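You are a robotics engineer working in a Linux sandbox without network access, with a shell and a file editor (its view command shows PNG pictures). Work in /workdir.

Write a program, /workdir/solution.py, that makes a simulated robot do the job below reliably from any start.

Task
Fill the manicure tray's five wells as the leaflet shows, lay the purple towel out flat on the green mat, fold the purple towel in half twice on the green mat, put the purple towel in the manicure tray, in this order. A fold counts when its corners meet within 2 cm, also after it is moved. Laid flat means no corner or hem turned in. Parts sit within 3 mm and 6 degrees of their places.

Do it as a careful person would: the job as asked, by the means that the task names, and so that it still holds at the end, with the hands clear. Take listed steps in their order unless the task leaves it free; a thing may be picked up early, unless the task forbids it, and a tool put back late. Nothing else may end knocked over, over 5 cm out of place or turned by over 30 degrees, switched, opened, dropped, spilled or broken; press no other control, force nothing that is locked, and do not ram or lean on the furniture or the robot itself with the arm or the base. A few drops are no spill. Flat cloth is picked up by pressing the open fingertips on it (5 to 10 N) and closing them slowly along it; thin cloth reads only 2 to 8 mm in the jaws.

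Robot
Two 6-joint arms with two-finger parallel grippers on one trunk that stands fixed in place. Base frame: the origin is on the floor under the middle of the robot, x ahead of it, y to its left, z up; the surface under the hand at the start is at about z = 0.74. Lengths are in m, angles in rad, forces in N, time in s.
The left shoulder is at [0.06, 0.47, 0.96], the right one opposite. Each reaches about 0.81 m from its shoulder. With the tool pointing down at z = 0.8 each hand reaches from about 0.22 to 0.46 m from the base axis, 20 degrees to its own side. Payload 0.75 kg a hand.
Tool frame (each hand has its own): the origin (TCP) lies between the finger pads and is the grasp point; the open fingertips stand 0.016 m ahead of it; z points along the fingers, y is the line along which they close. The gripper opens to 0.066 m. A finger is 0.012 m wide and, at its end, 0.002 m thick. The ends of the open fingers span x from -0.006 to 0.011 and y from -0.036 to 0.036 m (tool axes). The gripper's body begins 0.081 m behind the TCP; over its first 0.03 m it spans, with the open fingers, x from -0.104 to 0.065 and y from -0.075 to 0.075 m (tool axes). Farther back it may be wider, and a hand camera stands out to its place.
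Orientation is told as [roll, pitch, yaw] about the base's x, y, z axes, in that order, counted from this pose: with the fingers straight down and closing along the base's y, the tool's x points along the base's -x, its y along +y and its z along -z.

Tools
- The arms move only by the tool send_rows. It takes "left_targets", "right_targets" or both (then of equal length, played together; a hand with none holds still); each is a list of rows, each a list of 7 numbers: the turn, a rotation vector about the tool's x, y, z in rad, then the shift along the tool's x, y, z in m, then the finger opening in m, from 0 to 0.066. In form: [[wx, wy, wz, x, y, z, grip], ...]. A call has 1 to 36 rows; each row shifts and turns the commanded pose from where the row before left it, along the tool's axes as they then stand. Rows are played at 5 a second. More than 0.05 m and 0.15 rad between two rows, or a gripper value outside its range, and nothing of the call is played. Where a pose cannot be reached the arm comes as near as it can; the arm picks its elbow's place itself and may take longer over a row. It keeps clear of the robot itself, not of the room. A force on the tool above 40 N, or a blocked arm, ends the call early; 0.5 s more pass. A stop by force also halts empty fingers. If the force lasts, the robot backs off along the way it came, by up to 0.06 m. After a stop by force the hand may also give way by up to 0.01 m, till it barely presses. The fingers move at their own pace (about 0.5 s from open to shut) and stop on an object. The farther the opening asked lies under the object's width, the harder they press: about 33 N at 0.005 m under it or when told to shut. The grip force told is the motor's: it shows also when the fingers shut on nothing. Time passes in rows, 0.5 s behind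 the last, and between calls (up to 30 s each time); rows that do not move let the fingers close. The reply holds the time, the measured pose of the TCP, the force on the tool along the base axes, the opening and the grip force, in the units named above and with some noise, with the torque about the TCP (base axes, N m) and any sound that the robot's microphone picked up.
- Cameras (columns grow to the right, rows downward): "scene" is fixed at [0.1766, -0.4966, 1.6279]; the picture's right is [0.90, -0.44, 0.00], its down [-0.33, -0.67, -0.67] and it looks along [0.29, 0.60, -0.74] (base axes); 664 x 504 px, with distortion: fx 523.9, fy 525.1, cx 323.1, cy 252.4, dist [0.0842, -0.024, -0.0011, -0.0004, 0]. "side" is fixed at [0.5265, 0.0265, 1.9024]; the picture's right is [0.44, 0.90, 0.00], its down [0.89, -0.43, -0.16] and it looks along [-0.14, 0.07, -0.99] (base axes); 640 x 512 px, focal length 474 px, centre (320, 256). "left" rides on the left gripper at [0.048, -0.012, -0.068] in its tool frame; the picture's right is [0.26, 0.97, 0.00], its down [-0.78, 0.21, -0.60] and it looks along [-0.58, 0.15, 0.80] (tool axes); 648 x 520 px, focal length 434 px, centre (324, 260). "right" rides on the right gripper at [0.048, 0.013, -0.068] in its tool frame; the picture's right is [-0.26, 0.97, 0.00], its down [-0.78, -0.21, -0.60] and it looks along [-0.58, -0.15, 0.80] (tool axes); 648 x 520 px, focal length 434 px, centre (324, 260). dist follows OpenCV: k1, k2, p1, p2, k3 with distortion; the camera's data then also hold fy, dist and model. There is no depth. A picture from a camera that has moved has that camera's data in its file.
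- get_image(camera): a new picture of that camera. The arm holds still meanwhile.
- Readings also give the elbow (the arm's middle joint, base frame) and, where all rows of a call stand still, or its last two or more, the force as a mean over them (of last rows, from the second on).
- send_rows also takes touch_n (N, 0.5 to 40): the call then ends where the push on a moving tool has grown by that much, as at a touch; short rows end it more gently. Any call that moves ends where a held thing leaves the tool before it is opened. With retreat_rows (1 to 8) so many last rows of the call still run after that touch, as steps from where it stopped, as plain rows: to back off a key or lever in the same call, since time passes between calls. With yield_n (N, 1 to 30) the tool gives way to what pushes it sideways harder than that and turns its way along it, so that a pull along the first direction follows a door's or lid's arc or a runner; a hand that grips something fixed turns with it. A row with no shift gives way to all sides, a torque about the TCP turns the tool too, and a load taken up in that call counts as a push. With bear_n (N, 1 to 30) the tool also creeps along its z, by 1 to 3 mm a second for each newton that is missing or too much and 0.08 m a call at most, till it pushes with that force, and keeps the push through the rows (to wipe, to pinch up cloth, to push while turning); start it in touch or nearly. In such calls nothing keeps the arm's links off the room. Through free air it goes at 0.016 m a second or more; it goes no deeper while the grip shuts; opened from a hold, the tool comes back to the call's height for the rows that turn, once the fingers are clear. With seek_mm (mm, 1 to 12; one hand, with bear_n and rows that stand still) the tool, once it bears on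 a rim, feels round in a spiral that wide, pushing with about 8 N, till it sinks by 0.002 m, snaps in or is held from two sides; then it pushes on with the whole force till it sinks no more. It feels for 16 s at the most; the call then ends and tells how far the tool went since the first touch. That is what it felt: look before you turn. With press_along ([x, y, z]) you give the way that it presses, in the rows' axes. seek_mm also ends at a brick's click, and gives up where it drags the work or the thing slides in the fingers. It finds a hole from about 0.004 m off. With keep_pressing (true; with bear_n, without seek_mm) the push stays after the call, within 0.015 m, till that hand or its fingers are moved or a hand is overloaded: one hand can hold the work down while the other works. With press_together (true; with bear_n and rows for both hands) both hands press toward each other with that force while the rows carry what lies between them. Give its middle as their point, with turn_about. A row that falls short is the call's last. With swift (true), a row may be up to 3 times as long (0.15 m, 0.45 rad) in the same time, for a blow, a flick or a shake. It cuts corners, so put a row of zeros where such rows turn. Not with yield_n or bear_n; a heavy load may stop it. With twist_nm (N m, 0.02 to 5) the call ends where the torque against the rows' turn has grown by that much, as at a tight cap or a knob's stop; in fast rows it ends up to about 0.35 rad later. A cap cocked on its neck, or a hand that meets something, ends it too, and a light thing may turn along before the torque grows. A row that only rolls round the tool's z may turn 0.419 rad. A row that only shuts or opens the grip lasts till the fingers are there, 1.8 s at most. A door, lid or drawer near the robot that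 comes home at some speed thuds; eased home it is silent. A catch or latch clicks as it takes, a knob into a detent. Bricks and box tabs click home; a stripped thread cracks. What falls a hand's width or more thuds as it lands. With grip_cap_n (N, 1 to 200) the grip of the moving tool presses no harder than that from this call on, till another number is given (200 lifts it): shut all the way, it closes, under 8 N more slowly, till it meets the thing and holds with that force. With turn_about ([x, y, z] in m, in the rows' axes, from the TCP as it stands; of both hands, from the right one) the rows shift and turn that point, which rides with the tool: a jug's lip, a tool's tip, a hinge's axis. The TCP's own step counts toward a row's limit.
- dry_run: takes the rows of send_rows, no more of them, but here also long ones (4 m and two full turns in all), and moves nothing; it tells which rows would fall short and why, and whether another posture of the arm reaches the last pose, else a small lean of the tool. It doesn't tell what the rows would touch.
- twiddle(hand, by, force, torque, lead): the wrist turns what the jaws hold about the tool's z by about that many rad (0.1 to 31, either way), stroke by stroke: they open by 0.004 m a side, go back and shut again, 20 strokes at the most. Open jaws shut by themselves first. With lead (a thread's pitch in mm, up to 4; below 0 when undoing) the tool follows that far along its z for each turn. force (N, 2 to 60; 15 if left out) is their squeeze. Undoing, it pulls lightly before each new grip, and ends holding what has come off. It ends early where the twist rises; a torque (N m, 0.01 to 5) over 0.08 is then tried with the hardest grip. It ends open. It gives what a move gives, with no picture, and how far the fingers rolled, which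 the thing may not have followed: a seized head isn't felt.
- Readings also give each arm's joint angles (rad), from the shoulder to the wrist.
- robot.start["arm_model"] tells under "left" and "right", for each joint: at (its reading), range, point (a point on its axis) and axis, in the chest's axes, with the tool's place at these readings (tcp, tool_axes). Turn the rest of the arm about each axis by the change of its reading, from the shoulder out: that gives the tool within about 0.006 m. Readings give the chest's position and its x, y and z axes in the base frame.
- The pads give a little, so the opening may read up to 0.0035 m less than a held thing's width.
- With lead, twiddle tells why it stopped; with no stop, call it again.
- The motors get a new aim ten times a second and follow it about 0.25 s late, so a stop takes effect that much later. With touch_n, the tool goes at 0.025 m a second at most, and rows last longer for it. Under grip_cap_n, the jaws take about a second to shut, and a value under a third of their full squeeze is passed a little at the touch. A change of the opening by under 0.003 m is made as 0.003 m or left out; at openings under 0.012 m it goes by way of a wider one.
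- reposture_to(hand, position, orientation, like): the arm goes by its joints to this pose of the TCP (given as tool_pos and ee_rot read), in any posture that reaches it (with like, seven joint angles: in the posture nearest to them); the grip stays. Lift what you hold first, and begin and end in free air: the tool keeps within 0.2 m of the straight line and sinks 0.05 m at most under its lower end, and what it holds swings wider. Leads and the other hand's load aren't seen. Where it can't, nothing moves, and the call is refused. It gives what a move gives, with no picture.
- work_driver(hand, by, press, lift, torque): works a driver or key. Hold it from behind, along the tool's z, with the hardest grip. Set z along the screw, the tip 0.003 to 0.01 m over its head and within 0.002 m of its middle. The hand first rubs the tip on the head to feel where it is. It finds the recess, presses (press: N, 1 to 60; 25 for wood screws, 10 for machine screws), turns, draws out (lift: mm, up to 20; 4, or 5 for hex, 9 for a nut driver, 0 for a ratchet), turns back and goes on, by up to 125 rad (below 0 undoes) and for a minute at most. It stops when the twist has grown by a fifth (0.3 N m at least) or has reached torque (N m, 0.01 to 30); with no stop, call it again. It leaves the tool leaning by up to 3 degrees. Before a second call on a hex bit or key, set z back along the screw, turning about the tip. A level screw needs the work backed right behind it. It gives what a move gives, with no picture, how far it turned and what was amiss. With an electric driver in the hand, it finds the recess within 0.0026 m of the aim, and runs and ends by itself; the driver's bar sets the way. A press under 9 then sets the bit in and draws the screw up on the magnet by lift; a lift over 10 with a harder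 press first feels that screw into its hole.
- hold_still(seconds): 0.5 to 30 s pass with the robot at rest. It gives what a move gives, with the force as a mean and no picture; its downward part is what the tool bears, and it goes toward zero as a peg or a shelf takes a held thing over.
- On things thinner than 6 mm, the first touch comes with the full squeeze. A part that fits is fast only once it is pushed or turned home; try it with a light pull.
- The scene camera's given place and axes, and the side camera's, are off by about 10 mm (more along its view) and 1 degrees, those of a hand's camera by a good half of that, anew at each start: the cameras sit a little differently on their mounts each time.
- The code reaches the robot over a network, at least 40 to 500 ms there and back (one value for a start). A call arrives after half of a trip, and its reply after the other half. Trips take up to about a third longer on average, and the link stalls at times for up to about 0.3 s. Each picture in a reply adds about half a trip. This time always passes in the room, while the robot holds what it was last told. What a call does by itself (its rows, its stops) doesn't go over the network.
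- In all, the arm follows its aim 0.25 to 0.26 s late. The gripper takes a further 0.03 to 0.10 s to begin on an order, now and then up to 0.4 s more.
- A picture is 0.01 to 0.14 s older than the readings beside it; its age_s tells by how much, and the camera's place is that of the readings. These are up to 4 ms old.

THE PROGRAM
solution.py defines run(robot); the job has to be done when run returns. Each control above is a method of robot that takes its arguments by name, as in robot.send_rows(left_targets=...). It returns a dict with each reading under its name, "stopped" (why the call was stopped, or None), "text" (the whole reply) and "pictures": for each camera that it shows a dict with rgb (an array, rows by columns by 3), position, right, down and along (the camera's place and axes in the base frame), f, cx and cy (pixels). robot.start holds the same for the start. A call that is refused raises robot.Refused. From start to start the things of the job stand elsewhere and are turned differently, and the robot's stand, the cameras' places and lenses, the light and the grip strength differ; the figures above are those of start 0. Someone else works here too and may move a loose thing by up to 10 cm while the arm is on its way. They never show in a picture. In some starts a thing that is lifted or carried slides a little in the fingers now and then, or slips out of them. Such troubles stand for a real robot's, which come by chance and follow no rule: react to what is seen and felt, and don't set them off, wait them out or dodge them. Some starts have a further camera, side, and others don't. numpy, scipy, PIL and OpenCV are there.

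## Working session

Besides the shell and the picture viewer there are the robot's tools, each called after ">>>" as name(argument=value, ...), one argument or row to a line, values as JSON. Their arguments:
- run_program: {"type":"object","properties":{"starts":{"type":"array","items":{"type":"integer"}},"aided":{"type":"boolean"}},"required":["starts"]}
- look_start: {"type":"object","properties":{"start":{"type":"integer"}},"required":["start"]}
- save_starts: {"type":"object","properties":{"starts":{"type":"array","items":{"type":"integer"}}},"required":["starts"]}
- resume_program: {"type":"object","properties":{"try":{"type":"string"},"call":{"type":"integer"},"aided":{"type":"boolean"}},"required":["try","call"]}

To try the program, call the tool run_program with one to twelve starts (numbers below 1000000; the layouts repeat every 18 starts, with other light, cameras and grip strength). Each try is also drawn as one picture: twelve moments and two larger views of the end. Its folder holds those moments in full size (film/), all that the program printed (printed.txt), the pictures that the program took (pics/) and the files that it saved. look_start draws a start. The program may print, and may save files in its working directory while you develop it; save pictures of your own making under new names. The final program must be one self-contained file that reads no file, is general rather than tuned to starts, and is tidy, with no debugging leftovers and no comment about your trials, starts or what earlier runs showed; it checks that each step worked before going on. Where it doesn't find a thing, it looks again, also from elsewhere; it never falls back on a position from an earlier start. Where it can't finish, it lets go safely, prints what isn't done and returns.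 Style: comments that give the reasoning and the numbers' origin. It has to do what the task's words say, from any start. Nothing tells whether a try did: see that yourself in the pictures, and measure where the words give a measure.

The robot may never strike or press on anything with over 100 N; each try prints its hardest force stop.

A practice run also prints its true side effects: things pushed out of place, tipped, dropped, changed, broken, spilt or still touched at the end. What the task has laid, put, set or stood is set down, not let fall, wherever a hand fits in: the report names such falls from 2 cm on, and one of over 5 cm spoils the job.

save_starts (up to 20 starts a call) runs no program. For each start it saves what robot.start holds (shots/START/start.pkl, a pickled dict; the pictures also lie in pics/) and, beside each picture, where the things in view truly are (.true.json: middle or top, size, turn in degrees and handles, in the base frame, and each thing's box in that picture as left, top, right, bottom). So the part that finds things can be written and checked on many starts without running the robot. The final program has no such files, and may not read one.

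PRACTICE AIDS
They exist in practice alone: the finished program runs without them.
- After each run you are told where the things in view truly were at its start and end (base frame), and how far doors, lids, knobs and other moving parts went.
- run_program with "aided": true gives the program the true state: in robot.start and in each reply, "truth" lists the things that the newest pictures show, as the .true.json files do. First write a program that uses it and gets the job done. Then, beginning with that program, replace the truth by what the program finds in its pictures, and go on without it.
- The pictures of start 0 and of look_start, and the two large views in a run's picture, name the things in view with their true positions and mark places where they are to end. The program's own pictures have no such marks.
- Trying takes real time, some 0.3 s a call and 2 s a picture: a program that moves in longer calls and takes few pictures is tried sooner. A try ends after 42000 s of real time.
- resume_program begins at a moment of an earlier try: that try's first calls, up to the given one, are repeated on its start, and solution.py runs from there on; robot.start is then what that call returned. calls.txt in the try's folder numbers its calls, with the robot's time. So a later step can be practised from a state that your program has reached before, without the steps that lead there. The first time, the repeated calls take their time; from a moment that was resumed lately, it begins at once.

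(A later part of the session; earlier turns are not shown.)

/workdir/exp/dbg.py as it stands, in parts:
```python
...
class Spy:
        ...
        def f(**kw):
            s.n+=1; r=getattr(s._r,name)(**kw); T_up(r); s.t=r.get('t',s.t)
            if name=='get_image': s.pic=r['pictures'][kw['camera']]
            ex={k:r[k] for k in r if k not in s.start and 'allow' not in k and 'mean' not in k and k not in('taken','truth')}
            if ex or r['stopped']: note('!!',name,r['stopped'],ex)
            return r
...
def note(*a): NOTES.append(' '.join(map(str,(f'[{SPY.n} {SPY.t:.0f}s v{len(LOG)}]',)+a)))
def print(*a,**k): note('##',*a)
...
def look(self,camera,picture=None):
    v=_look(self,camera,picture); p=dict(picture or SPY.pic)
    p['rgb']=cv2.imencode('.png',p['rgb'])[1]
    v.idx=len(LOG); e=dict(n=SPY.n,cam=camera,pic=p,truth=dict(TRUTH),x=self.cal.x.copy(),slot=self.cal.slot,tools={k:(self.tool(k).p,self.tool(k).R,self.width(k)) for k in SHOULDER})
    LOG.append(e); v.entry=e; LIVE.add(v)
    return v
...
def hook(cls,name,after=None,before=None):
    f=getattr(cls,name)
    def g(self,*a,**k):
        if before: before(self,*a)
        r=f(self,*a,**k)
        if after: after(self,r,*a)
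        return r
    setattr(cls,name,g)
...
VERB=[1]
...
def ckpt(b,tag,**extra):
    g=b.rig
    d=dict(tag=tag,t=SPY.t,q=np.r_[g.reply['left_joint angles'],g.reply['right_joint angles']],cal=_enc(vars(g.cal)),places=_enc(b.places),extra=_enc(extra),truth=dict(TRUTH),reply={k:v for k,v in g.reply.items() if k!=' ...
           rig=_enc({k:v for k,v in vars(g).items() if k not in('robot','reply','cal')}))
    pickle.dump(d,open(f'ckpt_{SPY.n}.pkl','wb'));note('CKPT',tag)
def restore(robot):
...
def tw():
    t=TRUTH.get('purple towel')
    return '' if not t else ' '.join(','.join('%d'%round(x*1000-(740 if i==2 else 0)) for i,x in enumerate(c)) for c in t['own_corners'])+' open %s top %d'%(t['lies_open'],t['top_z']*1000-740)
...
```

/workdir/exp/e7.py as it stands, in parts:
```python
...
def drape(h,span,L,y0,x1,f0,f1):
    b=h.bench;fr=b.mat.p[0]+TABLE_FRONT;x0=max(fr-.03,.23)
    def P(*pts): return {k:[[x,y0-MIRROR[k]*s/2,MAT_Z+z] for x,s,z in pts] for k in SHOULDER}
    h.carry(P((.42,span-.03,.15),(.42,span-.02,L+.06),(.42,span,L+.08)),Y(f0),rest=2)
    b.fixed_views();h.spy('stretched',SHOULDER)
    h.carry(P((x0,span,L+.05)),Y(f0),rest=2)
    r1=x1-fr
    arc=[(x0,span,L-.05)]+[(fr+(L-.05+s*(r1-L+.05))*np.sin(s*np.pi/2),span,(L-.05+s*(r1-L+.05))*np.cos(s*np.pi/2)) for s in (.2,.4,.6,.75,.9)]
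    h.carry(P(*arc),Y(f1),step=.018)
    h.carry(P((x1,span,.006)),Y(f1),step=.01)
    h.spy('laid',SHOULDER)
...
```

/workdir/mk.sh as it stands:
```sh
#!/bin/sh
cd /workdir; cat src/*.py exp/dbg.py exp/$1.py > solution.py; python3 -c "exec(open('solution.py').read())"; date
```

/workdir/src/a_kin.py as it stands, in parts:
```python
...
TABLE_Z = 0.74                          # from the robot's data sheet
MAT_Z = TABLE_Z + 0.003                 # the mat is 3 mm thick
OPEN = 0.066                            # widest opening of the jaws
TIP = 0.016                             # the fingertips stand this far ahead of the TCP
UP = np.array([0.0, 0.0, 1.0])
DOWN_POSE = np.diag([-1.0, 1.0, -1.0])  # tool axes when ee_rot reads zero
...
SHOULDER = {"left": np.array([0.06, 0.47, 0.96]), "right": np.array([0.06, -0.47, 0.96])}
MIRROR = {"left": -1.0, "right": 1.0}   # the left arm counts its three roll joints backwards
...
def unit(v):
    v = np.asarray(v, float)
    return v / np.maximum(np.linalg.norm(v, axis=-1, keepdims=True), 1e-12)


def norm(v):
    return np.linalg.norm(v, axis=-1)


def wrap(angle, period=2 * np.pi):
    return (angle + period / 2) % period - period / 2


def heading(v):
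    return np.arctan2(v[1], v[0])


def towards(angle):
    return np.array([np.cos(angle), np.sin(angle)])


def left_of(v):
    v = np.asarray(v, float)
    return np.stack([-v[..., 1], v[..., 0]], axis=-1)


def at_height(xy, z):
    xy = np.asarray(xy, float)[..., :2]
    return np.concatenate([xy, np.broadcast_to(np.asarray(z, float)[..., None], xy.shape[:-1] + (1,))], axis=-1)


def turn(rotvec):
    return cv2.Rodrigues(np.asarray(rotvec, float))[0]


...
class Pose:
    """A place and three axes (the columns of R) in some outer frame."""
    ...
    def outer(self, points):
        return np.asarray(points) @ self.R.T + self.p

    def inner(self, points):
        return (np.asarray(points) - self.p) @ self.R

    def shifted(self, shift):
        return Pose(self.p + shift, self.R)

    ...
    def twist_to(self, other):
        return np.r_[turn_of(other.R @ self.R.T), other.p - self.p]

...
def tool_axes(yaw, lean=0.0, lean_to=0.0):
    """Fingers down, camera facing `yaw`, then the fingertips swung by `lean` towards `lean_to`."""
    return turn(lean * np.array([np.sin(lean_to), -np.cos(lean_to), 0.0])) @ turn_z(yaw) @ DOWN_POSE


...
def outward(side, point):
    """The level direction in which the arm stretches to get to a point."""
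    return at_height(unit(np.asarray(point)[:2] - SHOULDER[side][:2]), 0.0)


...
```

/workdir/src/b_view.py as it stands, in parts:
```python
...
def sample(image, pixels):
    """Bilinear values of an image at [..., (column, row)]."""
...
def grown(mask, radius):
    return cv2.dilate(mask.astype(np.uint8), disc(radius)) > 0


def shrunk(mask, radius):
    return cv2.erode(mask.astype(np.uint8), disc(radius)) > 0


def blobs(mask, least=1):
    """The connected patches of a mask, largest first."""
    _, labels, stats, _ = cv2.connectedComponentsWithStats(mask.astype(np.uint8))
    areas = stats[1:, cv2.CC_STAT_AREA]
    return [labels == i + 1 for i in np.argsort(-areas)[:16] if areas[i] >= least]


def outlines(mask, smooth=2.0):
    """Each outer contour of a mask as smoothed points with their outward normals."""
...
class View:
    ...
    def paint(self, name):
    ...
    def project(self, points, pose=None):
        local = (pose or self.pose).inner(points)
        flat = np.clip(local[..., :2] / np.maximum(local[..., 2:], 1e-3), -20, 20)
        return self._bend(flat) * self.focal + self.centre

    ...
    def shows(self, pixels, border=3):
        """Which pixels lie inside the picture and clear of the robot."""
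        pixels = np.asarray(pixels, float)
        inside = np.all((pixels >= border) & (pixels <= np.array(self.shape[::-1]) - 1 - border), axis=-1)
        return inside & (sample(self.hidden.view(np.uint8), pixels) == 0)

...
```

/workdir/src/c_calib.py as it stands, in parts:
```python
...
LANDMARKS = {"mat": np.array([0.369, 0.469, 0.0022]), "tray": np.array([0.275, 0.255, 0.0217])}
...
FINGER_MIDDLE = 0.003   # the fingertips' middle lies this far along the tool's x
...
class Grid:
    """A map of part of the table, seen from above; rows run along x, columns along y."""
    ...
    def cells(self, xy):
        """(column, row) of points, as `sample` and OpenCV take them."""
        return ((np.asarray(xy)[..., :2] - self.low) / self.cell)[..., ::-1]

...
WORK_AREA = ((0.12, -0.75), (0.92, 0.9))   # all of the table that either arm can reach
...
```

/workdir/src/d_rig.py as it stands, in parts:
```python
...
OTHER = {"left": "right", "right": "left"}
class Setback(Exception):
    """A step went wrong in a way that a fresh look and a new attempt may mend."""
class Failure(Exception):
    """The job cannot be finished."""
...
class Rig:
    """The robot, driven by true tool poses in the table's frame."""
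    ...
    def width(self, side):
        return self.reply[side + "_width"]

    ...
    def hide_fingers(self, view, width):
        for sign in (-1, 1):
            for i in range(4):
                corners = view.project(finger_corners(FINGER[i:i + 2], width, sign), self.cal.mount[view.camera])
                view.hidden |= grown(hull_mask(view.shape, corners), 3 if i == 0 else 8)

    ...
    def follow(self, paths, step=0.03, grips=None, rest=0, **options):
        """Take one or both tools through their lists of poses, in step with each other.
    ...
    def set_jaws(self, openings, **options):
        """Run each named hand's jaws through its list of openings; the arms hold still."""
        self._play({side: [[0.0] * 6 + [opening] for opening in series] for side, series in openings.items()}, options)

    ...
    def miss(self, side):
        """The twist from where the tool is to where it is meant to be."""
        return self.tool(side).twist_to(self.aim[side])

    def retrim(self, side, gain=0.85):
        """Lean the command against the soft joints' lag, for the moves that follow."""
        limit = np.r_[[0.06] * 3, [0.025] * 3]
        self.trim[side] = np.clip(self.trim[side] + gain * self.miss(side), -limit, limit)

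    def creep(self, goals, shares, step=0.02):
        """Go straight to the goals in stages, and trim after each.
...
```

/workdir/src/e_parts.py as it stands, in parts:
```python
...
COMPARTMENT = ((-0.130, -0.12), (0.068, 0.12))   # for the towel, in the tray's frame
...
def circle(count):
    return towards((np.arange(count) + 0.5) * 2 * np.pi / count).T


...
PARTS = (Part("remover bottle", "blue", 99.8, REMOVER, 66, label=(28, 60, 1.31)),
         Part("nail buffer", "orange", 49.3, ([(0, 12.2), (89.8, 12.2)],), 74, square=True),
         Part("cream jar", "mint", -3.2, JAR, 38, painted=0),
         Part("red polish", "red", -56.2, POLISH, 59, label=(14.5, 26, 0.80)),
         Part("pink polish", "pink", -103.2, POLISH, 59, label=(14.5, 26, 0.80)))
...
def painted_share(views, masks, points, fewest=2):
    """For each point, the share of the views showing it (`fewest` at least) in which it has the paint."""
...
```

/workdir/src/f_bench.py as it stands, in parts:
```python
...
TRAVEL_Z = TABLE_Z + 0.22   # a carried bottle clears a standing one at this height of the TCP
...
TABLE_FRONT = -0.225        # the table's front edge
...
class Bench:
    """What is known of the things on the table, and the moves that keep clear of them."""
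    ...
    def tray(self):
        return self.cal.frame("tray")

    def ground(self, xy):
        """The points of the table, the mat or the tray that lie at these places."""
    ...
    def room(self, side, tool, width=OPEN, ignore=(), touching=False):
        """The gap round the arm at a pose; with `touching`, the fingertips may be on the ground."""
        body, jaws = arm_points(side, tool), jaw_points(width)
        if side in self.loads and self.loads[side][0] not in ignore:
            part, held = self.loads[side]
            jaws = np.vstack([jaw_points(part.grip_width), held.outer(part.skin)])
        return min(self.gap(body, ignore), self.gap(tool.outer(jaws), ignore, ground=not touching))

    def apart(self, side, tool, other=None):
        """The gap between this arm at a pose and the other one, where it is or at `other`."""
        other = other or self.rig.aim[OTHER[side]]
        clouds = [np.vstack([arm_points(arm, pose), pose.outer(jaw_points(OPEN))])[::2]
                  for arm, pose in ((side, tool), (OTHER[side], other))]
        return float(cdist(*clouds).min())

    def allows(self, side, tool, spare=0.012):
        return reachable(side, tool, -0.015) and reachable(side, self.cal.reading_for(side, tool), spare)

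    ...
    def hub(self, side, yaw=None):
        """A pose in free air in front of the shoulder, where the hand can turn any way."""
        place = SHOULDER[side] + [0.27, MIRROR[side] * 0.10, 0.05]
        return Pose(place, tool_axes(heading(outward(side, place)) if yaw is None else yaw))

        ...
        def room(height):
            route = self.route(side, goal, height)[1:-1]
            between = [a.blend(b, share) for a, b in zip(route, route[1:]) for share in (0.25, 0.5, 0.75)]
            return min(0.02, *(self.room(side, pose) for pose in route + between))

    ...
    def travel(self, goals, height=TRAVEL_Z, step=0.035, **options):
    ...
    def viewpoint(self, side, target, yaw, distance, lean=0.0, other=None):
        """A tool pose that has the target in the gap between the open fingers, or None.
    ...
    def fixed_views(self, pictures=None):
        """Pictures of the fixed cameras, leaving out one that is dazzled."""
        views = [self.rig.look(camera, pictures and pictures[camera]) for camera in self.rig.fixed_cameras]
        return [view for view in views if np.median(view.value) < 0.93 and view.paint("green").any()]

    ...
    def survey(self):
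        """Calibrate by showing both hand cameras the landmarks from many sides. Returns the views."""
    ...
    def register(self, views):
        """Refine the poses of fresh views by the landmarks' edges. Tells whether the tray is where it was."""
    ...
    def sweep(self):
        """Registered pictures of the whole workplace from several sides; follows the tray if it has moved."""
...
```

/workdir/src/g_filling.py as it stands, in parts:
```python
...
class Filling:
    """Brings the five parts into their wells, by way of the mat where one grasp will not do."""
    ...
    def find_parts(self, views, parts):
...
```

```bash
cd /workdir && cat > src/h_cloth.py <<'E'


# ======================================================================================
# Seeing and holding cloth
# ======================================================================================

TOWEL = np.array([0.293, 0.396])             # width and length, measured on the flat towel
LAYER = 0.006                                # the height that each loose layer of it takes up
NIP = np.array([FINGER_MIDDLE, 0.0, TIP])    # where cloth leaves the jaws, in the tool's frame
BITE = 0.03                                  # how far inside a hem the inner fingertip comes down
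HELD = 0.012                                 # most of that slides out again; this much stays in the jaws


def crossing(point, way, other_point, other_way):
    return point + way * ((other_point - point) @ left_of(other_way)) / (way @ left_of(other_way))


def colour_steps(view, start, end, z, offsets):
    """How sharply the colour changes across each of some parallel lines (NaN where a line is not seen).

    The lines lie 1 mm apart, at `offsets` to the left of start-end. The weave averages out along them.
    """
    lines = np.linspace(start, end, 16)[:, None] + offsets[:, None] * left_of(unit(end - start))
    pixels = view.project(at_height(lines, z))
    profile = np.log(sample(view.rgb, pixels) + 0.02).mean(axis=0)
    steps = np.abs(ndimage.correlate1d(profile, [-0.5, -0.5, 0, 0.5, 0.5], axis=0, mode="nearest")).max(axis=1)
    return np.where(view.shows(pixels).all(axis=0), steps, np.nan)


class Footprint:
    """The ground that the towel covers: the places that look purple in every view that shows them."""

    def __init__(self, views, z=MAT_Z + LAYER / 2):
        self.views, self.z, self.grid = views, z, Grid(*WORK_AREA, 0.002)
        masks = [ndimage.binary_fill_holes(view.paint("purple")) for view in views]
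        purple = painted_share(views, masks, at_height(self.grid.xy, z), 1) > 0.8
        patches = blobs(grown(shrunk(grown(purple, 3), 4), 1), 1000)   # closes slits and drops slivers
        if not patches:
            raise Setback("the towel is not to be seen there")
        self.mask = ndimage.binary_fill_holes(patches[0])
        self.area = self.mask.sum() * self.grid.cell ** 2
        self.middle = self.grid.xy[self.mask].mean(axis=0)
        self.outline = self.grid.points(outlines(self.mask, 1.0)[0][0])

    def rim(self):
        """Spots all round, a little outside the outline."""
        return self.grid.points(outlines(grown(self.mask, 5))[0][0][::12])

    def corners(self, reach=14):
        """The outline's pointed places as (point, direction into the cloth, angle), sharpest first."""
        ring = self.outline
        before, after = (unit(np.roll(ring, shift, axis=0) - ring) for shift in (reach, -reach))
        inward = unit(before + after)
        convex = sample(self.mask.view(np.uint8), self.grid.cells(ring + 0.008 * inward)) > 0.5
        angles = np.where(convex, np.arccos(np.clip((before * after).sum(axis=1), -1, 1)), np.pi)
        peaks = np.flatnonzero((angles == ndimage.minimum_filter1d(angles, reach + 1, mode="wrap")) & (angles < 2.7))
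        return [(ring[i], inward[i], angles[i]) for i in sorted(peaks, key=angles.__getitem__)]

    def corner_near(self, corner, *ways):
        """Where two sides of the outline meet that run from about `corner` in about these directions."""
        for _ in range(3):
            sides = []
            for way in ways:
                along, aside = (self.outline - corner) @ way, (self.outline - corner) @ left_of(way)
                # The tip itself is left out, since it may be rounded or stand up.
                near = (along > 0.018) & (along < 0.07) & (np.abs(aside) < np.minimum(0.8 * along, 0.04))
                slope, start = np.polyfit(along[near], aside[near], 1) if near.sum() > 10 else (0.0, 0.0)
                sides += [corner + start * left_of(way), way + np.clip(slope, -0.4, 0.4) * left_of(way)]
            corner = crossing(*sides)
        return corner

    def quad(self):
        """The corners of a four-sided outline, anticlockwise from the near right one."""
        box = cv2.boxPoints(cv2.minAreaRect(self.outline.astype(np.float32))).astype(float)
        box = box[np.argsort([heading(corner - box.mean(axis=0)) for corner in box])]
        return np.array([self.corner_near(box[i], unit(box[i - 1] - box[i]), unit(box[i - 3] - box[i])) for i in range(4)])

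    def hem_share(self, start, end):
        """Along how much (0 to 1) of the line between two points an edge is to be seen."""
        stops, offsets = np.linspace(start, end, 15)[1:-1], np.arange(-0.02, 0.02, 0.001)
        steps = np.array([[colour_steps(view, a, b, self.z + LAYER, offsets).max() for view in self.views]
                          for a, b in zip(stops, stops[1:])])
        # Plain cloth gives steps of 0.03, a hem 0.3 and more; a shadow's edge is in few of the views.
        return np.mean(2 * (steps > 0.1).sum(axis=1) > np.isfinite(steps).sum(axis=1))


class Hands:
    """Pinching, carrying and letting go of cloth. Places are those of the nip between the fingertips."""

    def __init__(self, bench):
        self.bench, self.rig = bench, bench.rig
        self.holding = {}   # side -> the hand's yaw less the heading of the finger that came down on the cloth
        self.blanks = {side: self.rig.look(side) for side in SHOULDER}
        for view in self.blanks.values():   # these only tell what a camera would see past the open fingers
            view.hidden[:] = False
            self.rig.hide_fingers(view, OPEN)

    def nip(self, side):
        return self.rig.aim[side].outer(NIP)

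    def lean(self, side):
        """The level vector towards which, and by whose length, the fingers are swung from straight down."""
        fingers = self.rig.aim[side].R[:, 2]
        return unit(fingers[:2]) * np.arccos(np.clip(-fingers[2], -1, 1))

    def yaw(self, side):
        """Where the hand's camera would face if the fingers were swung straight down."""
        swing = tool_axes(0.0, norm(self.lean(side)), heading(self.lean(side))) @ DOWN_POSE
        return heading(-swing.T @ self.rig.aim[side].R[:, 0])

    def pose_at(self, side, point, yaw, lean=(0.0, 0.0)):
        """The hand with its nip at a point, leaning as nearly as wanted as the arm's reach lets it."""
        way = outward(side, point)[:2]
        most = min(1.5, 0.78 + 4 * max(0.0, point[2] - MAT_Z - 0.01))   # more, and the hand's body would touch down
        for extra in np.outer(np.arange(0, 1.6, 0.04), [1, -1]).ravel():
            swing = np.multiply(lean, np.clip(1.3 - abs(extra), 0, 1)) + extra * way
            R = tool_axes(yaw, min(norm(swing), most), heading(swing))
            tool = Pose(point - R @ NIP, R)
            if self.bench.allows(side, tool, 0.01):
                return tool
        raise Setback("the towel would have to go beyond the arm's reach")

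    # ---- taking hold ----

    @staticmethod
    def astride(toe, across, R, opening, roll):
        """The tool with its outer fingertip at `toe`, rolled so that the inner one is the higher."""
        R = turn(-roll * at_height(left_of(across), 0.0)) @ R
        return Pose(toe + R[:, 1] * np.sign(R[:2, 1] @ across) * opening / 2 - R @ NIP, R)

    def pinch_plan(self, side, edge, inward, layers=1, slack=0.5, ending=None):
        """(cost, opening, pose with open jaws, pose with shut jaws) for pinching an edge of the cloth.

        The jaws close along `inward`, or up to `slack` radians off it. The inner fingertip pins the
        cloth and stays put; the outer one slides along the ground and turns the hem up. `ending` is
        the heading that the inner finger is to get later, for which the wrist must have room.
        """
        bite, margin = BITE + 0.005 * (layers - 1), 0.006 + 0.002 * layers
        opening = bite + margin
        roll = 0.004 * (layers - 1) / opening   # pressed layers are 4 mm thick
        best = (np.inf, None, None, None)
        for off in sorted(np.linspace(-slack, slack, 1 + 2 * int(np.ceil(slack / 0.13))), key=abs):
            across = towards(heading(inward) + off)
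            pin = edge + inward * bite
            level = self.bench.ground([pin, pin - across * opening])[:, 2].max()
            bearing = heading(outward(side, pin)) - (0 if ending is None else wrap(ending - heading(inward)) / 2)
            yaw = bearing + wrap(heading(across) + np.pi / 2 - bearing, np.pi)
            for lean in np.arange(0, 0.8, 0.06) * np.sign(towards(yaw) @ outward(side, pin)[:2]):
                cost = abs(off) + 0.6 * lean ** 2
                if cost >= best[0]:
                    break
                R = tool_axes(yaw, lean, yaw)
                wide = self.astride(at_height(pin - across * opening, level), across, R, opening, roll)
                shut = self.astride(at_height(pin, level), across, R, 0.0, 1.5 * roll)
                if (all(self.bench.allows(side, tool, 0.008) for tool in (wide, shut))
                        and self.bench.room(side, wide, opening, ["tray"], touching=True) > 0.004):
                    best = (cost, opening, wide, shut)
        return best

    def pinch(self, plans):
        """Carry out a pinch plan with each named hand, and lift the cloth a little."""
        rig = self.rig
        if any(plan[0] == np.inf for plan in plans.values()):
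            raise Setback("that part of the towel is out of reach")
        _, openings, wide, shut = (dict(zip(plans, part)) for part in zip(*plans.values()))
        idle = {side: self.bench.hub(side) for side in SHOULDER.keys() - plans.keys() - self.holding.keys()}
        if idle:
            self.bench.travel(idle)
        self.bench.travel({side: tool.shifted(UP * 0.09) for side, tool in wide.items()}, TABLE_Z + 0.16, grips=openings)
        rig.creep({side: tool.shifted(UP * 0.03) for side, tool in wide.items()}, [0.5, 1.0])
        # The arm gives with the square of its reach; so much too deep presses with about 7 N.
        press = {side: -UP * (0.001 + 0.025 * norm((tool.p - SHOULDER[side])[:2]) ** 2) for side, tool in wide.items()}
        rig.follow({side: [wide[side].shifted(press[side])] for side in plans}, 0.008)
        self.spy("down", plans)
        rig.follow({side: [shut[side].shifted(press[side])] for side in plans}, 0.002,
                   grips={side: 0.0 for side in plans}, rest=3, grip_cap_n=200)
        self.holding.update({side: wrap(self.yaw(side) - heading(shut[side].outer(NIP) - wide[side].outer(NIP)))
                             for side in plans})
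        self.spy("shut", plans)
        for side in plans:
            rig.trim[side][:] = 0
        rig.follow({side: [shut[side].shifted(UP * 0.045)] for side in plans}, 0.012)
        self.spy("up", plans)
        self.check_hold()

    def check_hold(self):
        # One layer reads 2.4 mm or more, empty jaws under 0.5 mm.
        if any(self.rig.width(side) < 0.0012 for side in self.holding):
            raise Setback("the towel is not in the fingers")

    def spy(self, tag, sides):
        pass

    # ---- carrying ----

    def carry(self, paths, faces=None, leans=None, step=0.025, rest=0):
        """Take the nips through their lists of points.

        On the way each hand swings evenly to its lean, and turns until the finger that came
        down on the cloth is on the side that `faces` gives as a heading.
        """
        poses = {}
        for side, path in paths.items():
            line = np.vstack([self.nip(side), path])
            shares = np.linspace(0, 1, 1 + len(path) * max(1, 8 // len(path)))[1:]
            points = np.array([np.interp(shares, np.linspace(0, 1, len(line)), axis) for axis in line.T]).T
            # Counted from the arm's own direction, the yaw never passes through the wrist's stop.
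            first = last = wrap(self.yaw(side) - heading(outward(side, line[0])))
            if faces:
                last += wrap(faces[side] + self.holding[side] - heading(outward(side, line[-1])) - first)
            last = np.clip(last, -2.7, 2.7)
            lean, new_lean = self.lean(side), leans[side] if leans else 0.0
            poses[side] = [self.pose_at(side, point, heading(outward(side, point)) + first + share * (last - first),
                                        lean + share * (new_lean - lean)) for point, share in zip(points, shares)]
        self.rig.follow(poses, step, rest=rest)
        self.check_hold()

    def settle(self, points):
        """Bring the nips the last few centimetres to their points, as exactly as may be."""
        for side in points:
            self.rig.retrim(side)
        self.rig.creep({side: self.pose_at(side, point, self.yaw(side), self.lean(side)) for side, point in points.items()},
                       [0.6, 1.0], 0.01)
        self.spy("laid", points)

    def let_go(self, backs):
        """Open the named hands and draw each away along its level direction, then up."""
        rig = self.rig
        rig.set_jaws({side: [min(OPEN, max(0.0, rig.width(side)) + 0.018)] for side in backs})
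        for side in backs:
            self.holding.pop(side, None)
            rig.trim[side][5] = max(rig.trim[side][5], 0.0) + 0.008   # friction now works the other way
        self.spy("open", backs)
        rig.follow({side: [rig.aim[side].shifted(at_height(0.025 * back, z)) for z in (0.025, 0.09)]
                    for side, back in backs.items()}, 0.015)
        rig.set_jaws({side: [OPEN] for side in backs})

    # ---- looking ----

    def glance(self, spots, views, distance):
        """One more registered view by each free hand, from where it best shows the spots least seen so far."""
        bench, spots = self.bench, at_height(spots, MAT_Z)
        need = 0.2 ** sum((view.shows(view.project(spots)) for view in views), np.zeros(len(spots)))
        free = [side for side in SHOULDER if side not in self.holding]
        free.sort(key=lambda side: norm(spots.mean(axis=0) - SHOULDER[side]))
        goals, lookers = {}, []
        for side in free:
            other = goals.get(OTHER[side], None if OTHER[side] in free else self.rig.aim[OTHER[side]])
            posts = (tool for tool in self._posts(side, spots, need / need.sum(), distance, views)
                     if other is None or bench.apart(side, tool, other) > 0.07)
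            goals[side] = next(posts, None)
            lookers += [side] * bool(goals[side])
            goals[side] = goals[side] or bench.hub(side)
        bench.travel(goals, rest=1)
        fresh = [self.rig.look(side) for side in lookers]
        if fresh:
            bench.register(fresh)
        return fresh

    def _posts(self, side, spots, weights, distance, views):
        """Poses to look from, best first: steep, near, clear of the fingers, and soon got to."""
        blank, middle, posts = self.blanks[side], (spots.mean(axis=0) + weights @ spots) / 2, []
        for yaw in heading(outward(side, middle)) + np.arange(-2.5, 2.6, 0.5):
            for lean, more in ((-0.2, 0.0), (0.15, 0.08), (0.45, 0.0), (0.5, 0.15)):
                tool = self.bench.viewpoint(side, middle, yaw, distance + more, lean)
                if tool is None or tool.p[1] * MIRROR[side] > -0.02:   # each hand keeps to its own side
                    continue
                camera = tool @ self.rig.cal.mount[side]
                if all(norm(camera.p - view.pose.p) > 0.25 * distance for view in views):
                    pixels, rays = blank.project(spots, camera), camera.p - spots
                    clear = np.all([blank.shows(pixels + [margin, 10], 20) for margin in (-15, 15)], axis=0)
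                    worth = weights @ (clear * unit(rays)[:, 2] * np.sqrt(distance / norm(rays)))
                    posts.append((worth - 0.04 * norm(self.rig.aim[side].twist_to(tool)[:3]), tool))
        return [tool for _, tool in sorted(posts, key=lambda post: -post[0])]
E
cat > src/i_towel.py <<'E'


# ======================================================================================
# Steps 2 to 4: the towel
# ======================================================================================

INWARD = {side: np.array([0.0, MIRROR[side]]) for side in SHOULDER}   # from each hand towards the other


def round_about(point, radius):
    return point[:2] + radius * circle(12)


class Towel:
    """Lays the towel out, folds it twice and puts it in the tray."""

    def __init__(self, bench):
        self.bench, self.rig, self.hands = bench, bench.rig, Hands(bench)
        self.last_seen = bench.mat.p if bench.heap is None else bench.heap.data.mean(axis=0)
        bench.heap = None

    def run(self):
        for _ in range(ATTEMPTS):
            try:
                strip = self.fold_lengthwise(self.lay_flat())
                self.stow(self.fold_across(strip))
                return
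            except Setback as setback:
                print(f"towel: {setback}")
                self.put_down()
        raise Failure("the towel could not be folded and put in the tray")

    def put_down(self):
        """Lower whatever is held to the mat and let go of it."""
        hands = self.hands
        empty = [side for side in SHOULDER if side not in hands.holding or self.rig.width(side) < 0.0012]
        if empty:
            hands.let_go({side: np.zeros(2) for side in empty})
            self.bench.travel({side: self.bench.hub(side) for side in empty})
        if hands.holding:
            nips = {side: hands.nip(side) for side in hands.holding}
            middle = np.mean(list(nips.values()), axis=0)
            self.last_seen = np.array([self.bench.mat.p[0] - 0.04, 0.03, middle[2]])
            spots = {side: self.last_seen + 0.9 * (nip - middle) for side, nip in nips.items()}
            hands.carry({side: [spot, at_height(spot, MAT_Z + 0.04)] for side, spot in spots.items()})
            hands.let_go({side: np.zeros(2) for side in spots})

    def see(self, spots, distance=0.4, z=MAT_Z + LAYER / 2):
        """The towel's footprint, looked for among the spots first, with all its rim seen twice if may be."""
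        views = []
        for _ in range(4):
            views += self.hands.glance(spots, views, distance)
            try:
                shape = Footprint(views, z)
            except Setback:
                views = self.bench.sweep()
                shape = Footprint(views, z)
            spots = shape.rim()
            if np.min(sum(view.shows(view.project(at_height(spots, z))) for view in views)) >= 2:
                break
        self.last_seen = shape.middle
        return shape

    def see_end(self, point, radius):
        """The footprint round a point where the towel lies while a hand holds up the rest of it."""
        views = []
        for _ in range(2):
            views += self.hands.glance(round_about(point, radius), views, 0.28)
        return Footprint(views)

    # ---- laying out ----

    def lay_flat(self):
        """Drape the towel by a long hem until it is seen to lie flat on the mat. Returns its corners."""
        shape, drapes = self.see(round_about(self.last_seen, 0.17)), 0
        for _ in range(8):
            if self.lies_flat(shape):
                return shape.quad()
            hem = self.free_hem(shape) if shape.area > 0.7 * TOWEL.prod() and drapes < 3 else None
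            if hem is None:
                shape, drapes = self.open_out(shape), 0
                hem = self.free_hem(shape)
            if hem is not None:
                shape, drapes = self.spread(*hem), drapes + 1
        raise Setback("it would not lie flat")

    def lies_flat(self, shape):
        """A turned-in hem makes a side short, and a turned-in corner leaves the place bare where the hems meet."""
        corners = shape.quad()
        sides = norm(corners - np.roll(corners, -1, axis=0))
        return (shape.area > 0.96 * TOWEL.prod() and np.all(np.abs(sides - np.tile(TOWEL, 2)) < 0.012)
                and cdist(corners, shape.outline).min(axis=1).max() < 0.012
                and np.all(np.abs(self.bench.mat.inner(at_height(corners, 0.0))[:, :2]) < LANDMARKS["mat"][:2] / 2)
                and all(plan[0] < np.inf for plan in self.far_corner_plans(corners).values()))

    def free_hem(self, shape):
        """(pinch plans, span, face) for the best long hem that lies free from corner to corner, or None."""
        best = (np.inf, None)
        for right, left in itertools.permutations([corner for corner in shape.corners() if corner[2] < 2.4], 2):
            length = norm(left[0] - right[0])
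            if left[0][1] - right[0][1] < 0.12 or not TOWEL[1] - 0.07 < length < TOWEL[1] + 0.025:
                continue
            share = shape.hem_share(right[0], left[0])
            if share > 0.6:
                # Lifted by this hem, the side that is up now faces the way in which the cloth lies from it.
                face = 0.0 if (shape.middle - right[0]) @ left_of(left[0] - right[0]) < 0 else np.pi
                plans = {side: self.hands.pinch_plan(side, *corner[:2], slack=0.7, ending=face)
                         for side, corner in (("left", left), ("right", right))}
                cost = (0.3 * sum(plan[0] for plan in plans.values()) - 2 * share + 20 * abs(length - TOWEL[1])
                        + max(left[2], 1.9) + max(right[2], 1.9) + 0.1 * face)
                if cost < best[0]:
                    best = (cost, (plans, min(length, TOWEL[1]) - 0.024, face))
        return best[1]

    def spread(self, plans, span, face):
        """Lift the towel by the ends of a long hem and drape it over the mat."""
        mat = self.bench.mat.p
        far = min(mat[0] + TOWEL[0] / 2, 0.685)   # the right arm reaches no corner beyond that
        middle = np.array([far - TOWEL[0] / 2, mat[1] - 0.01])
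        self.hands.pinch(plans)
        self.drape(span, TOWEL[0] - HELD, [far - 0.022, middle[1]], {side: face for side in SHOULDER})
        self.hands.let_go({side: unit([1.0, 0.0] - 0.5 * INWARD[side]) for side in SHOULDER})
        return self.see(middle + 0.75 * TOWEL * circle(4), 0.45)

    def drape(self, span, drop, end, faces):
        """Hang the cloth, `drop` long, between the hands and draw it over the table's front edge up to `end`.

        The edge strokes it smooth, and its free parts trail towards the robot.
        """
        def carry(*stops, **options):
            self.hands.carry({side: [at_height([x, end[1]] - INWARD[side] * (span - slack) / 2, MAT_Z + z)
                                     for x, z, slack in stops] for side in SHOULDER},
                             faces, {side: 0.55 * INWARD[side] for side in SHOULDER}, **options)

        front = self.bench.mat.p[0] + TABLE_FRONT
        before = max(front - 0.03, 0.23)   # nearer, and it would touch the robot's plinth
        slack = max(0.02, span - norm(self.hands.nip("left") - self.hands.nip("right")))
        carry((front + 0.15, 0.2, slack), (front + 0.13, drop + 0.07, 0.02))
        carry((before, drop + 0.05, 0.0), rest=2)
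        self.hands.spy("stretched", SHOULDER)
        shares = np.array([0.2, 0.4, 0.6, 0.75, 0.88])
        radii = drop - 0.05 + shares * (end[0] - front - drop + 0.05)
        carry((before, drop - 0.05, 0.0), *zip(front + radii * np.sin(shares * np.pi / 2), radii * np.cos(shares * np.pi / 2),
                                               0 * shares), (end[0], 0.02, 0.0), step=0.018)
        self.hands.spy("draped", SHOULDER)

    def open_out(self, shape):
        """Turn a heap into two overlapping triangles, the upper one with a free long hem.

        However the towel is held, its lowest point is a corner; and held by a corner, its
        lowest point is the opposite one. Draped by those two, it folds along its diagonal.
        """
        hands = self.hands
        grips = [(side, hands.pinch_plan(side, point, inward, 2, slack=1.2), angle)
                 for point, inward, angle in shape.corners() for side in SHOULDER]
        if not grips:
            raise Setback("no place to take hold of it was found")
        side, plan, _ = min(grips, key=lambda grip: grip[1][0] + abs(grip[2] - 1.6) + np.random.uniform(0, 0.3))
        hands.pinch({side: plan})
        for _ in range(5):
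            length = self.hang(side)
            self.take_lowest_corner(side, length)
            if length > norm(TOWEL) - 0.05:
                break
            hands.carry({side: [at_height(hands.nip(side)[:2] - 0.25 * length * INWARD[side], MAT_Z + 0.04)]},
                        leans={side: 0.5 * INWARD[side]})
            hands.let_go({side: -INWARD[side]})
            side = OTHER[side]
        else:
            raise Setback("it would not hang by one corner")
        drop = TOWEL.prod() / norm(TOWEL)
        end = np.array([self.bench.mat.p[0] + 0.06, 0.04])
        self.drape(length - HELD - 0.025, drop, end, self.facing_each_other())
        hands.let_go({side: -INWARD[side] for side in SHOULDER})
        return self.see(end + [[0, -0.25], [0, 0.25], [-drop, -0.1], [-drop, 0.1]], 0.45)

    def facing_each_other(self):
        """Faces that put a finger of each holding hand, whichever needs less of the wrist, towards the other hand."""
        return {side: -np.copysign(np.pi / 2, offset) for side, offset in self.hands.holding.items()}

    def hang(self, side):
        """Let the towel hang free from one hand, and see with the other how far down it reaches."""
        hands, bench, other = self.hands, self.bench, OTHER[side]
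        top = at_height([bench.mat.p[0] - 0.11, 0] - 0.03 * INWARD[side], MAT_Z + norm(TOWEL) + 0.05)
        bench.travel({other: bench.hub(other)})
        hands.carry({side: [at_height(0.7 * hands.nip(side) + 0.3 * top, MAT_Z + 0.26), top]}, self.facing_each_other(),
                    step=0.03)
        views = []
        for x, y in ((0.27, 0.36), (0.5, 0.3)):
            post = np.array([x, y * MIRROR[side], TRAVEL_Z])
            bench.travel({other: hands.pose_at(other, post, heading(top - post), 0.55 * unit((top - post)[:2]))}, rest=1)
            views.append(self.rig.look(other))
        views += bench.fixed_views()
        column = Grid(top - 0.14, top + 0.14, 0.008).xy.reshape(-1, 2)
        points = np.vstack([at_height(column, z) for z in np.arange(MAT_Z + 0.01, top[2] - 0.15, 0.008)])
        points = points[painted_share(views, [view.paint("purple") for view in views], points) > 0.9]
        if not len(points):
            raise Setback("it is not seen to hang from the hand")
        # The very tip is too thin and dark to show.
        return min(self.rig.tool(side).outer(NIP)[2] - points[:, 2].min() + 0.015, norm(TOWEL) - HELD)

    def take_lowest_corner(self, side, length):
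        """Trail the hanging towel so that its lowest corner comes to lie flat, and pinch that with the other hand."""
        hands, way = self.hands, INWARD[side]
        spot = np.array([self.bench.mat.p[0] - 0.11, 0.0])
        stops = ((0.09, length), (-0.03, length - 0.05), (-0.12, length - 0.11), (-0.45 * length, 0.55 * length))
        hands.carry({side: [at_height(spot + y * way, MAT_Z + z) for y, z in stops]}, self.facing_each_other(),
                    {side: 0.4 * way}, step=0.022)
        corners = [corner for corner in self.see_end(spot, 0.1).corners() if norm(corner[0] - spot) < 0.2]
        if not corners:
            raise Setback("its lowest corner is not to be seen")
        point, inward, _ = max(corners, key=lambda corner: norm(corner[0] - hands.nip(side)[:2]) - 0.03 * max(corner[2], 1.8))
        hands.pinch({OTHER[side]: hands.pinch_plan(OTHER[side], point, inward, slack=1.2)})

    # ---- folding ----

    def far_corner_plans(self, corners):
        near_right, far_right, far_left, near_left = corners
        away = unit(far_right + far_left - near_right - near_left)
        return {side: self.hands.pinch_plan(side, corner, unit(MIRROR[side] * left_of(away) - away),
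                                            ending=heading(-MIRROR[side] * left_of(away) - away))
                for side, corner in (("left", far_left), ("right", far_right))}

    def fold_lengthwise(self, corners):
        """Bring the far corners onto the near ones. Returns the corners of the strip."""
        hands = self.hands
        near_right, far_right, far_left, near_left = corners
        away = unit(far_right + far_left - near_right - near_left)
        inward = {side: unit(away + MIRROR[side] * left_of(away)) for side in SHOULDER}
        ends = {side: at_height(corner + (HELD + 0.003) * inward[side] - 0.004 * left_of(away), MAT_Z + 0.016)
                for side, corner in (("left", near_left), ("right", near_right))}
        hands.pinch(self.far_corner_plans(corners))
        # The arch stays inside the half circle round the fold, so that the lower half is not dragged.
        arch = ((0.2, 0.09), (0.45, 0.125), (0.7, 0.1), (0.86, 0.06))
        hands.carry({side: [at_height(hands.nip(side) + share * (end - hands.nip(side)), MAT_Z + z) for share, z in arch]
                     for side, end in ends.items()}, {side: heading(-inward[side]) for side in ends},
                    {side: 0.6 * inward[side] for side in ends}, step=0.015)
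        hands.settle(ends)
        hands.let_go({side: -inward[side] for side in ends})
        strip = self.see([near_right, (near_right + far_right) / 2, (near_left + far_left) / 2, near_left], 0.36, MAT_Z + LAYER).quad()
        self.inspect({"right": (strip[0], inward["right"]), "left": (strip[3], inward["left"])}, MAT_Z + 2 * LAYER)
        return strip

    def inspect(self, corners, z):
        views = {side: [] for side in corners}
        for offset in (-0.7, 0.0, 0.7):
            goals = {}
            for side, (point, inward) in corners.items():
                posts = (self.bench.viewpoint(side, at_height(point, z), heading(inward) + offset, distance) for distance in (0.17, 0.2, 0.25))
                goals[side] = next(filter(None, posts), self.bench.hub(side))
            self.bench.travel(goals, MAT_Z + 0.1, rest=1)
            for side in corners:
                views[side].append(self.rig.look(side))
        self.bench.register(sum(views.values(), []))
        return views

    def fold_across(self, corners):
        """Bring the strip's left end onto its right one. Returns the corners of the packet."""
        hands, side = self.hands, "left"
        near_right, far_right, far_left, near_left = corners
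        along = unit(near_left + far_left - near_right - far_right)
        start, end = (near_left + far_left) / 2, (near_right + far_right) / 2
        hands.pinch({side: hands.pinch_plan(side, start, -along, 2, slack=0.15)})
        # The left arm does not reach the right end where it lies. Lifting the strip draws that end
        # in, by the height less the 7 cm that the sagging cloth takes up.
        draw = max(self.bench.mat.p[1] - 0.08, 0.05) - end[1]
        end = end + draw * along
        faces = {side: heading(-along)}
        hands.carry({side: [at_height(start - 0.02 * along, MAT_Z + 0.1), at_height(start + 0.01 * along, MAT_Z + 0.08 + draw),
                            at_height(end + 0.17 * along, MAT_Z + 0.18), at_height(end + 0.12 * along, MAT_Z + 0.15)]},
                    faces, step=0.015)
        hands.spy("high", [side])
        shape = self.see_end(end, 0.1)
        end += along * np.percentile((shape.outline[norm(shape.outline - end) < 0.07] - end) @ along, 30)
        away = -left_of(along)
        near, far = (shape.corner_near(end + sign * away * TOWEL[0] / 4, along, -sign * away) for sign in (-1, 1))
        away = unit(away + unit(far - near))
        along = left_of(away)
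        end = near + away * norm(start - near_left) + (HELD + 0.002) * along
        hands.carry({side: [at_height(end + 0.075 * along, MAT_Z + 0.115), at_height(end + 0.035 * along, MAT_Z + 0.07)]},
                    {side: heading(-along)}, {side: 0.3 * along}, step=0.015)
        hands.settle({side: at_height(end, MAT_Z + 0.026)})
        hands.let_go({side: -along})
        packet = self.see([near, far, far + 0.2 * along, near + 0.2 * along], 0.28, MAT_Z + 2 * LAYER).quad()
        self.bench.travel({"left": self.bench.hub("left")})
        self.inspect({"right": (packet[0], unit(away + along))}, MAT_Z + 4 * LAYER)
        return packet

    # ---- putting away ----

    def stow(self, corners):
        """Lift the packet by its open end and lay it, same side up, in the tray's compartment."""
        hands, bench, side = self.hands, self.bench, "left"
        near_right, far_right, far_left, near_left = corners
        along, edge = unit(near_left + far_left - near_right - far_right), (near_right + far_right) / 2
        hands.pinch({side: hands.pinch_plan(side, edge, along, 4, slack=0.3)})
        hands.carry({side: [at_height(edge + y * along, MAT_Z + z) for y, z in ((0.08, 0.12), (0.15, 0.19), (0.16, 0.34))]},
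                    {side: heading(along)}, step=0.018)
        hands.spy("high", [side])
        middle = bench.tray.outer(at_height(np.mean(COMPARTMENT, axis=0), 0.0))[:2]
        along = bench.tray.R[:2, 1] * np.sign(bench.tray.R[:2, 1].sum())
        faces = {side: heading(along)}
        hands.carry({side: [at_height(middle + 0.085 * along, MAT_Z + 0.34)]}, faces, step=0.02, rest=3)
        stops = ((0.085, 0.2), (0.05, 0.175), (-0.01, 0.13), (-0.055, 0.08))
        hands.carry({side: [at_height(middle + y * along, MAT_Z + z) for y, z in stops]}, faces, {side: 0.3 * along}, step=0.012)
        hands.settle({side: at_height(middle - 0.08 * along, MAT_Z + 0.022)})
        hands.let_go({side: -0.5 * along})
        packet = self.see(round_about(middle, 0.12), 0.28, MAT_Z + 0.015).quad()
        inward = unit(along - left_of(along))
        self.inspect({side: (packet[np.argmin(packet @ inward)], inward)}, MAT_Z + 0.027)
E
grep -n "def circle" -A5 src/e_parts.py
sed -i '1s/^/import itertools\n\n/' src/a_kin.py
cat >> exp/dbg.py <<'E'
hook(Towel,'hang',lambda s,r,k:note('hang',k,'L %.3f'%r,'nip',s.rig.tool(k).outer(NIP)*1000-[0,0,740],tw()))
hook(Towel,'free_hem',lambda s,r,f:note('free_hem',r and ({k:p[2].p*1000 for k,p in r[0].items()},r[1:])))
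hook(Towel,'lies_flat',lambda s,r,f:note('flat?',r,*(f.quad()*1000),cdist(f.quad(),f.outline).min(1)*1000))
hook(Towel,'inspect',lambda s,r,c,z:(note('inspect',{k:v[0]*1000 for k,v in c.items()},tw()),[v.entry.update(insp=(c[k],z)) for k in r for v in r[k]]))
for _n in ('fold_lengthwise','fold_across','stow'):
    hook(Towel,_n,before=lambda s,q,_n=_n:(note('quad',*(q*1000)),ckpt(s.bench,_n,q=q)))
hook(Towel,'open_out',before=lambda s,f:ckpt(s.bench,'open_out',at=f.middle))
hook(Towel,'spread',before=lambda s,*a:ckpt(s.bench,'spread',at=s.last_seen))
def _spy(s,tag,sides):
    if tag in SPYPICS:
        for k in sides: s.rig.look(k)
    note('  ',tag,*['%s w%.1f nip%s miss%s'%(k[0],s.rig.width(k)*1000,(s.rig.tool(k).outer(NIP)*1000-[0,0,740]).round().astype(int),(s.rig.miss(k)[3:]*1000).round().astype(int)) for k in sides],tw() if tag in SPYPICS else '')
Hands.spy=_spy
SPYPICS=['up','laid','high','draped']
E
cat > exp/e9.py <<'E'
ATTEMPTS=1
@spied
def run(robot):
    VERB.clear()
    if robot.start['t']<1:
        rig=Rig(robot);b=Bench(rig);f=Filling(b);f.find_parts(b.survey(),PARTS);f.run()
        Towel(b).run()
        return
    b,tag,ex=restore(robot);t=Towel(b)
    S=['fold_lengthwise','fold_across','stow']
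    if tag in S:
        q=ex['q']
        for n in S[S.index(tag):]: q=getattr(t,n)(q)
        return
    t.last_seen=np.array(TRUTH['purple towel']['centre']);t.run()
E
./mk.sh e9
```

```text
13:def circle(count):
14-    return towards((np.arange(count) + 0.5) * 2 * np.pi / count).T
15-
16-
17-class Part:
18-    """A part as a stack of convex pieces. Its frame stands in its foot, x pointing at the label."""
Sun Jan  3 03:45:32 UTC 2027
```

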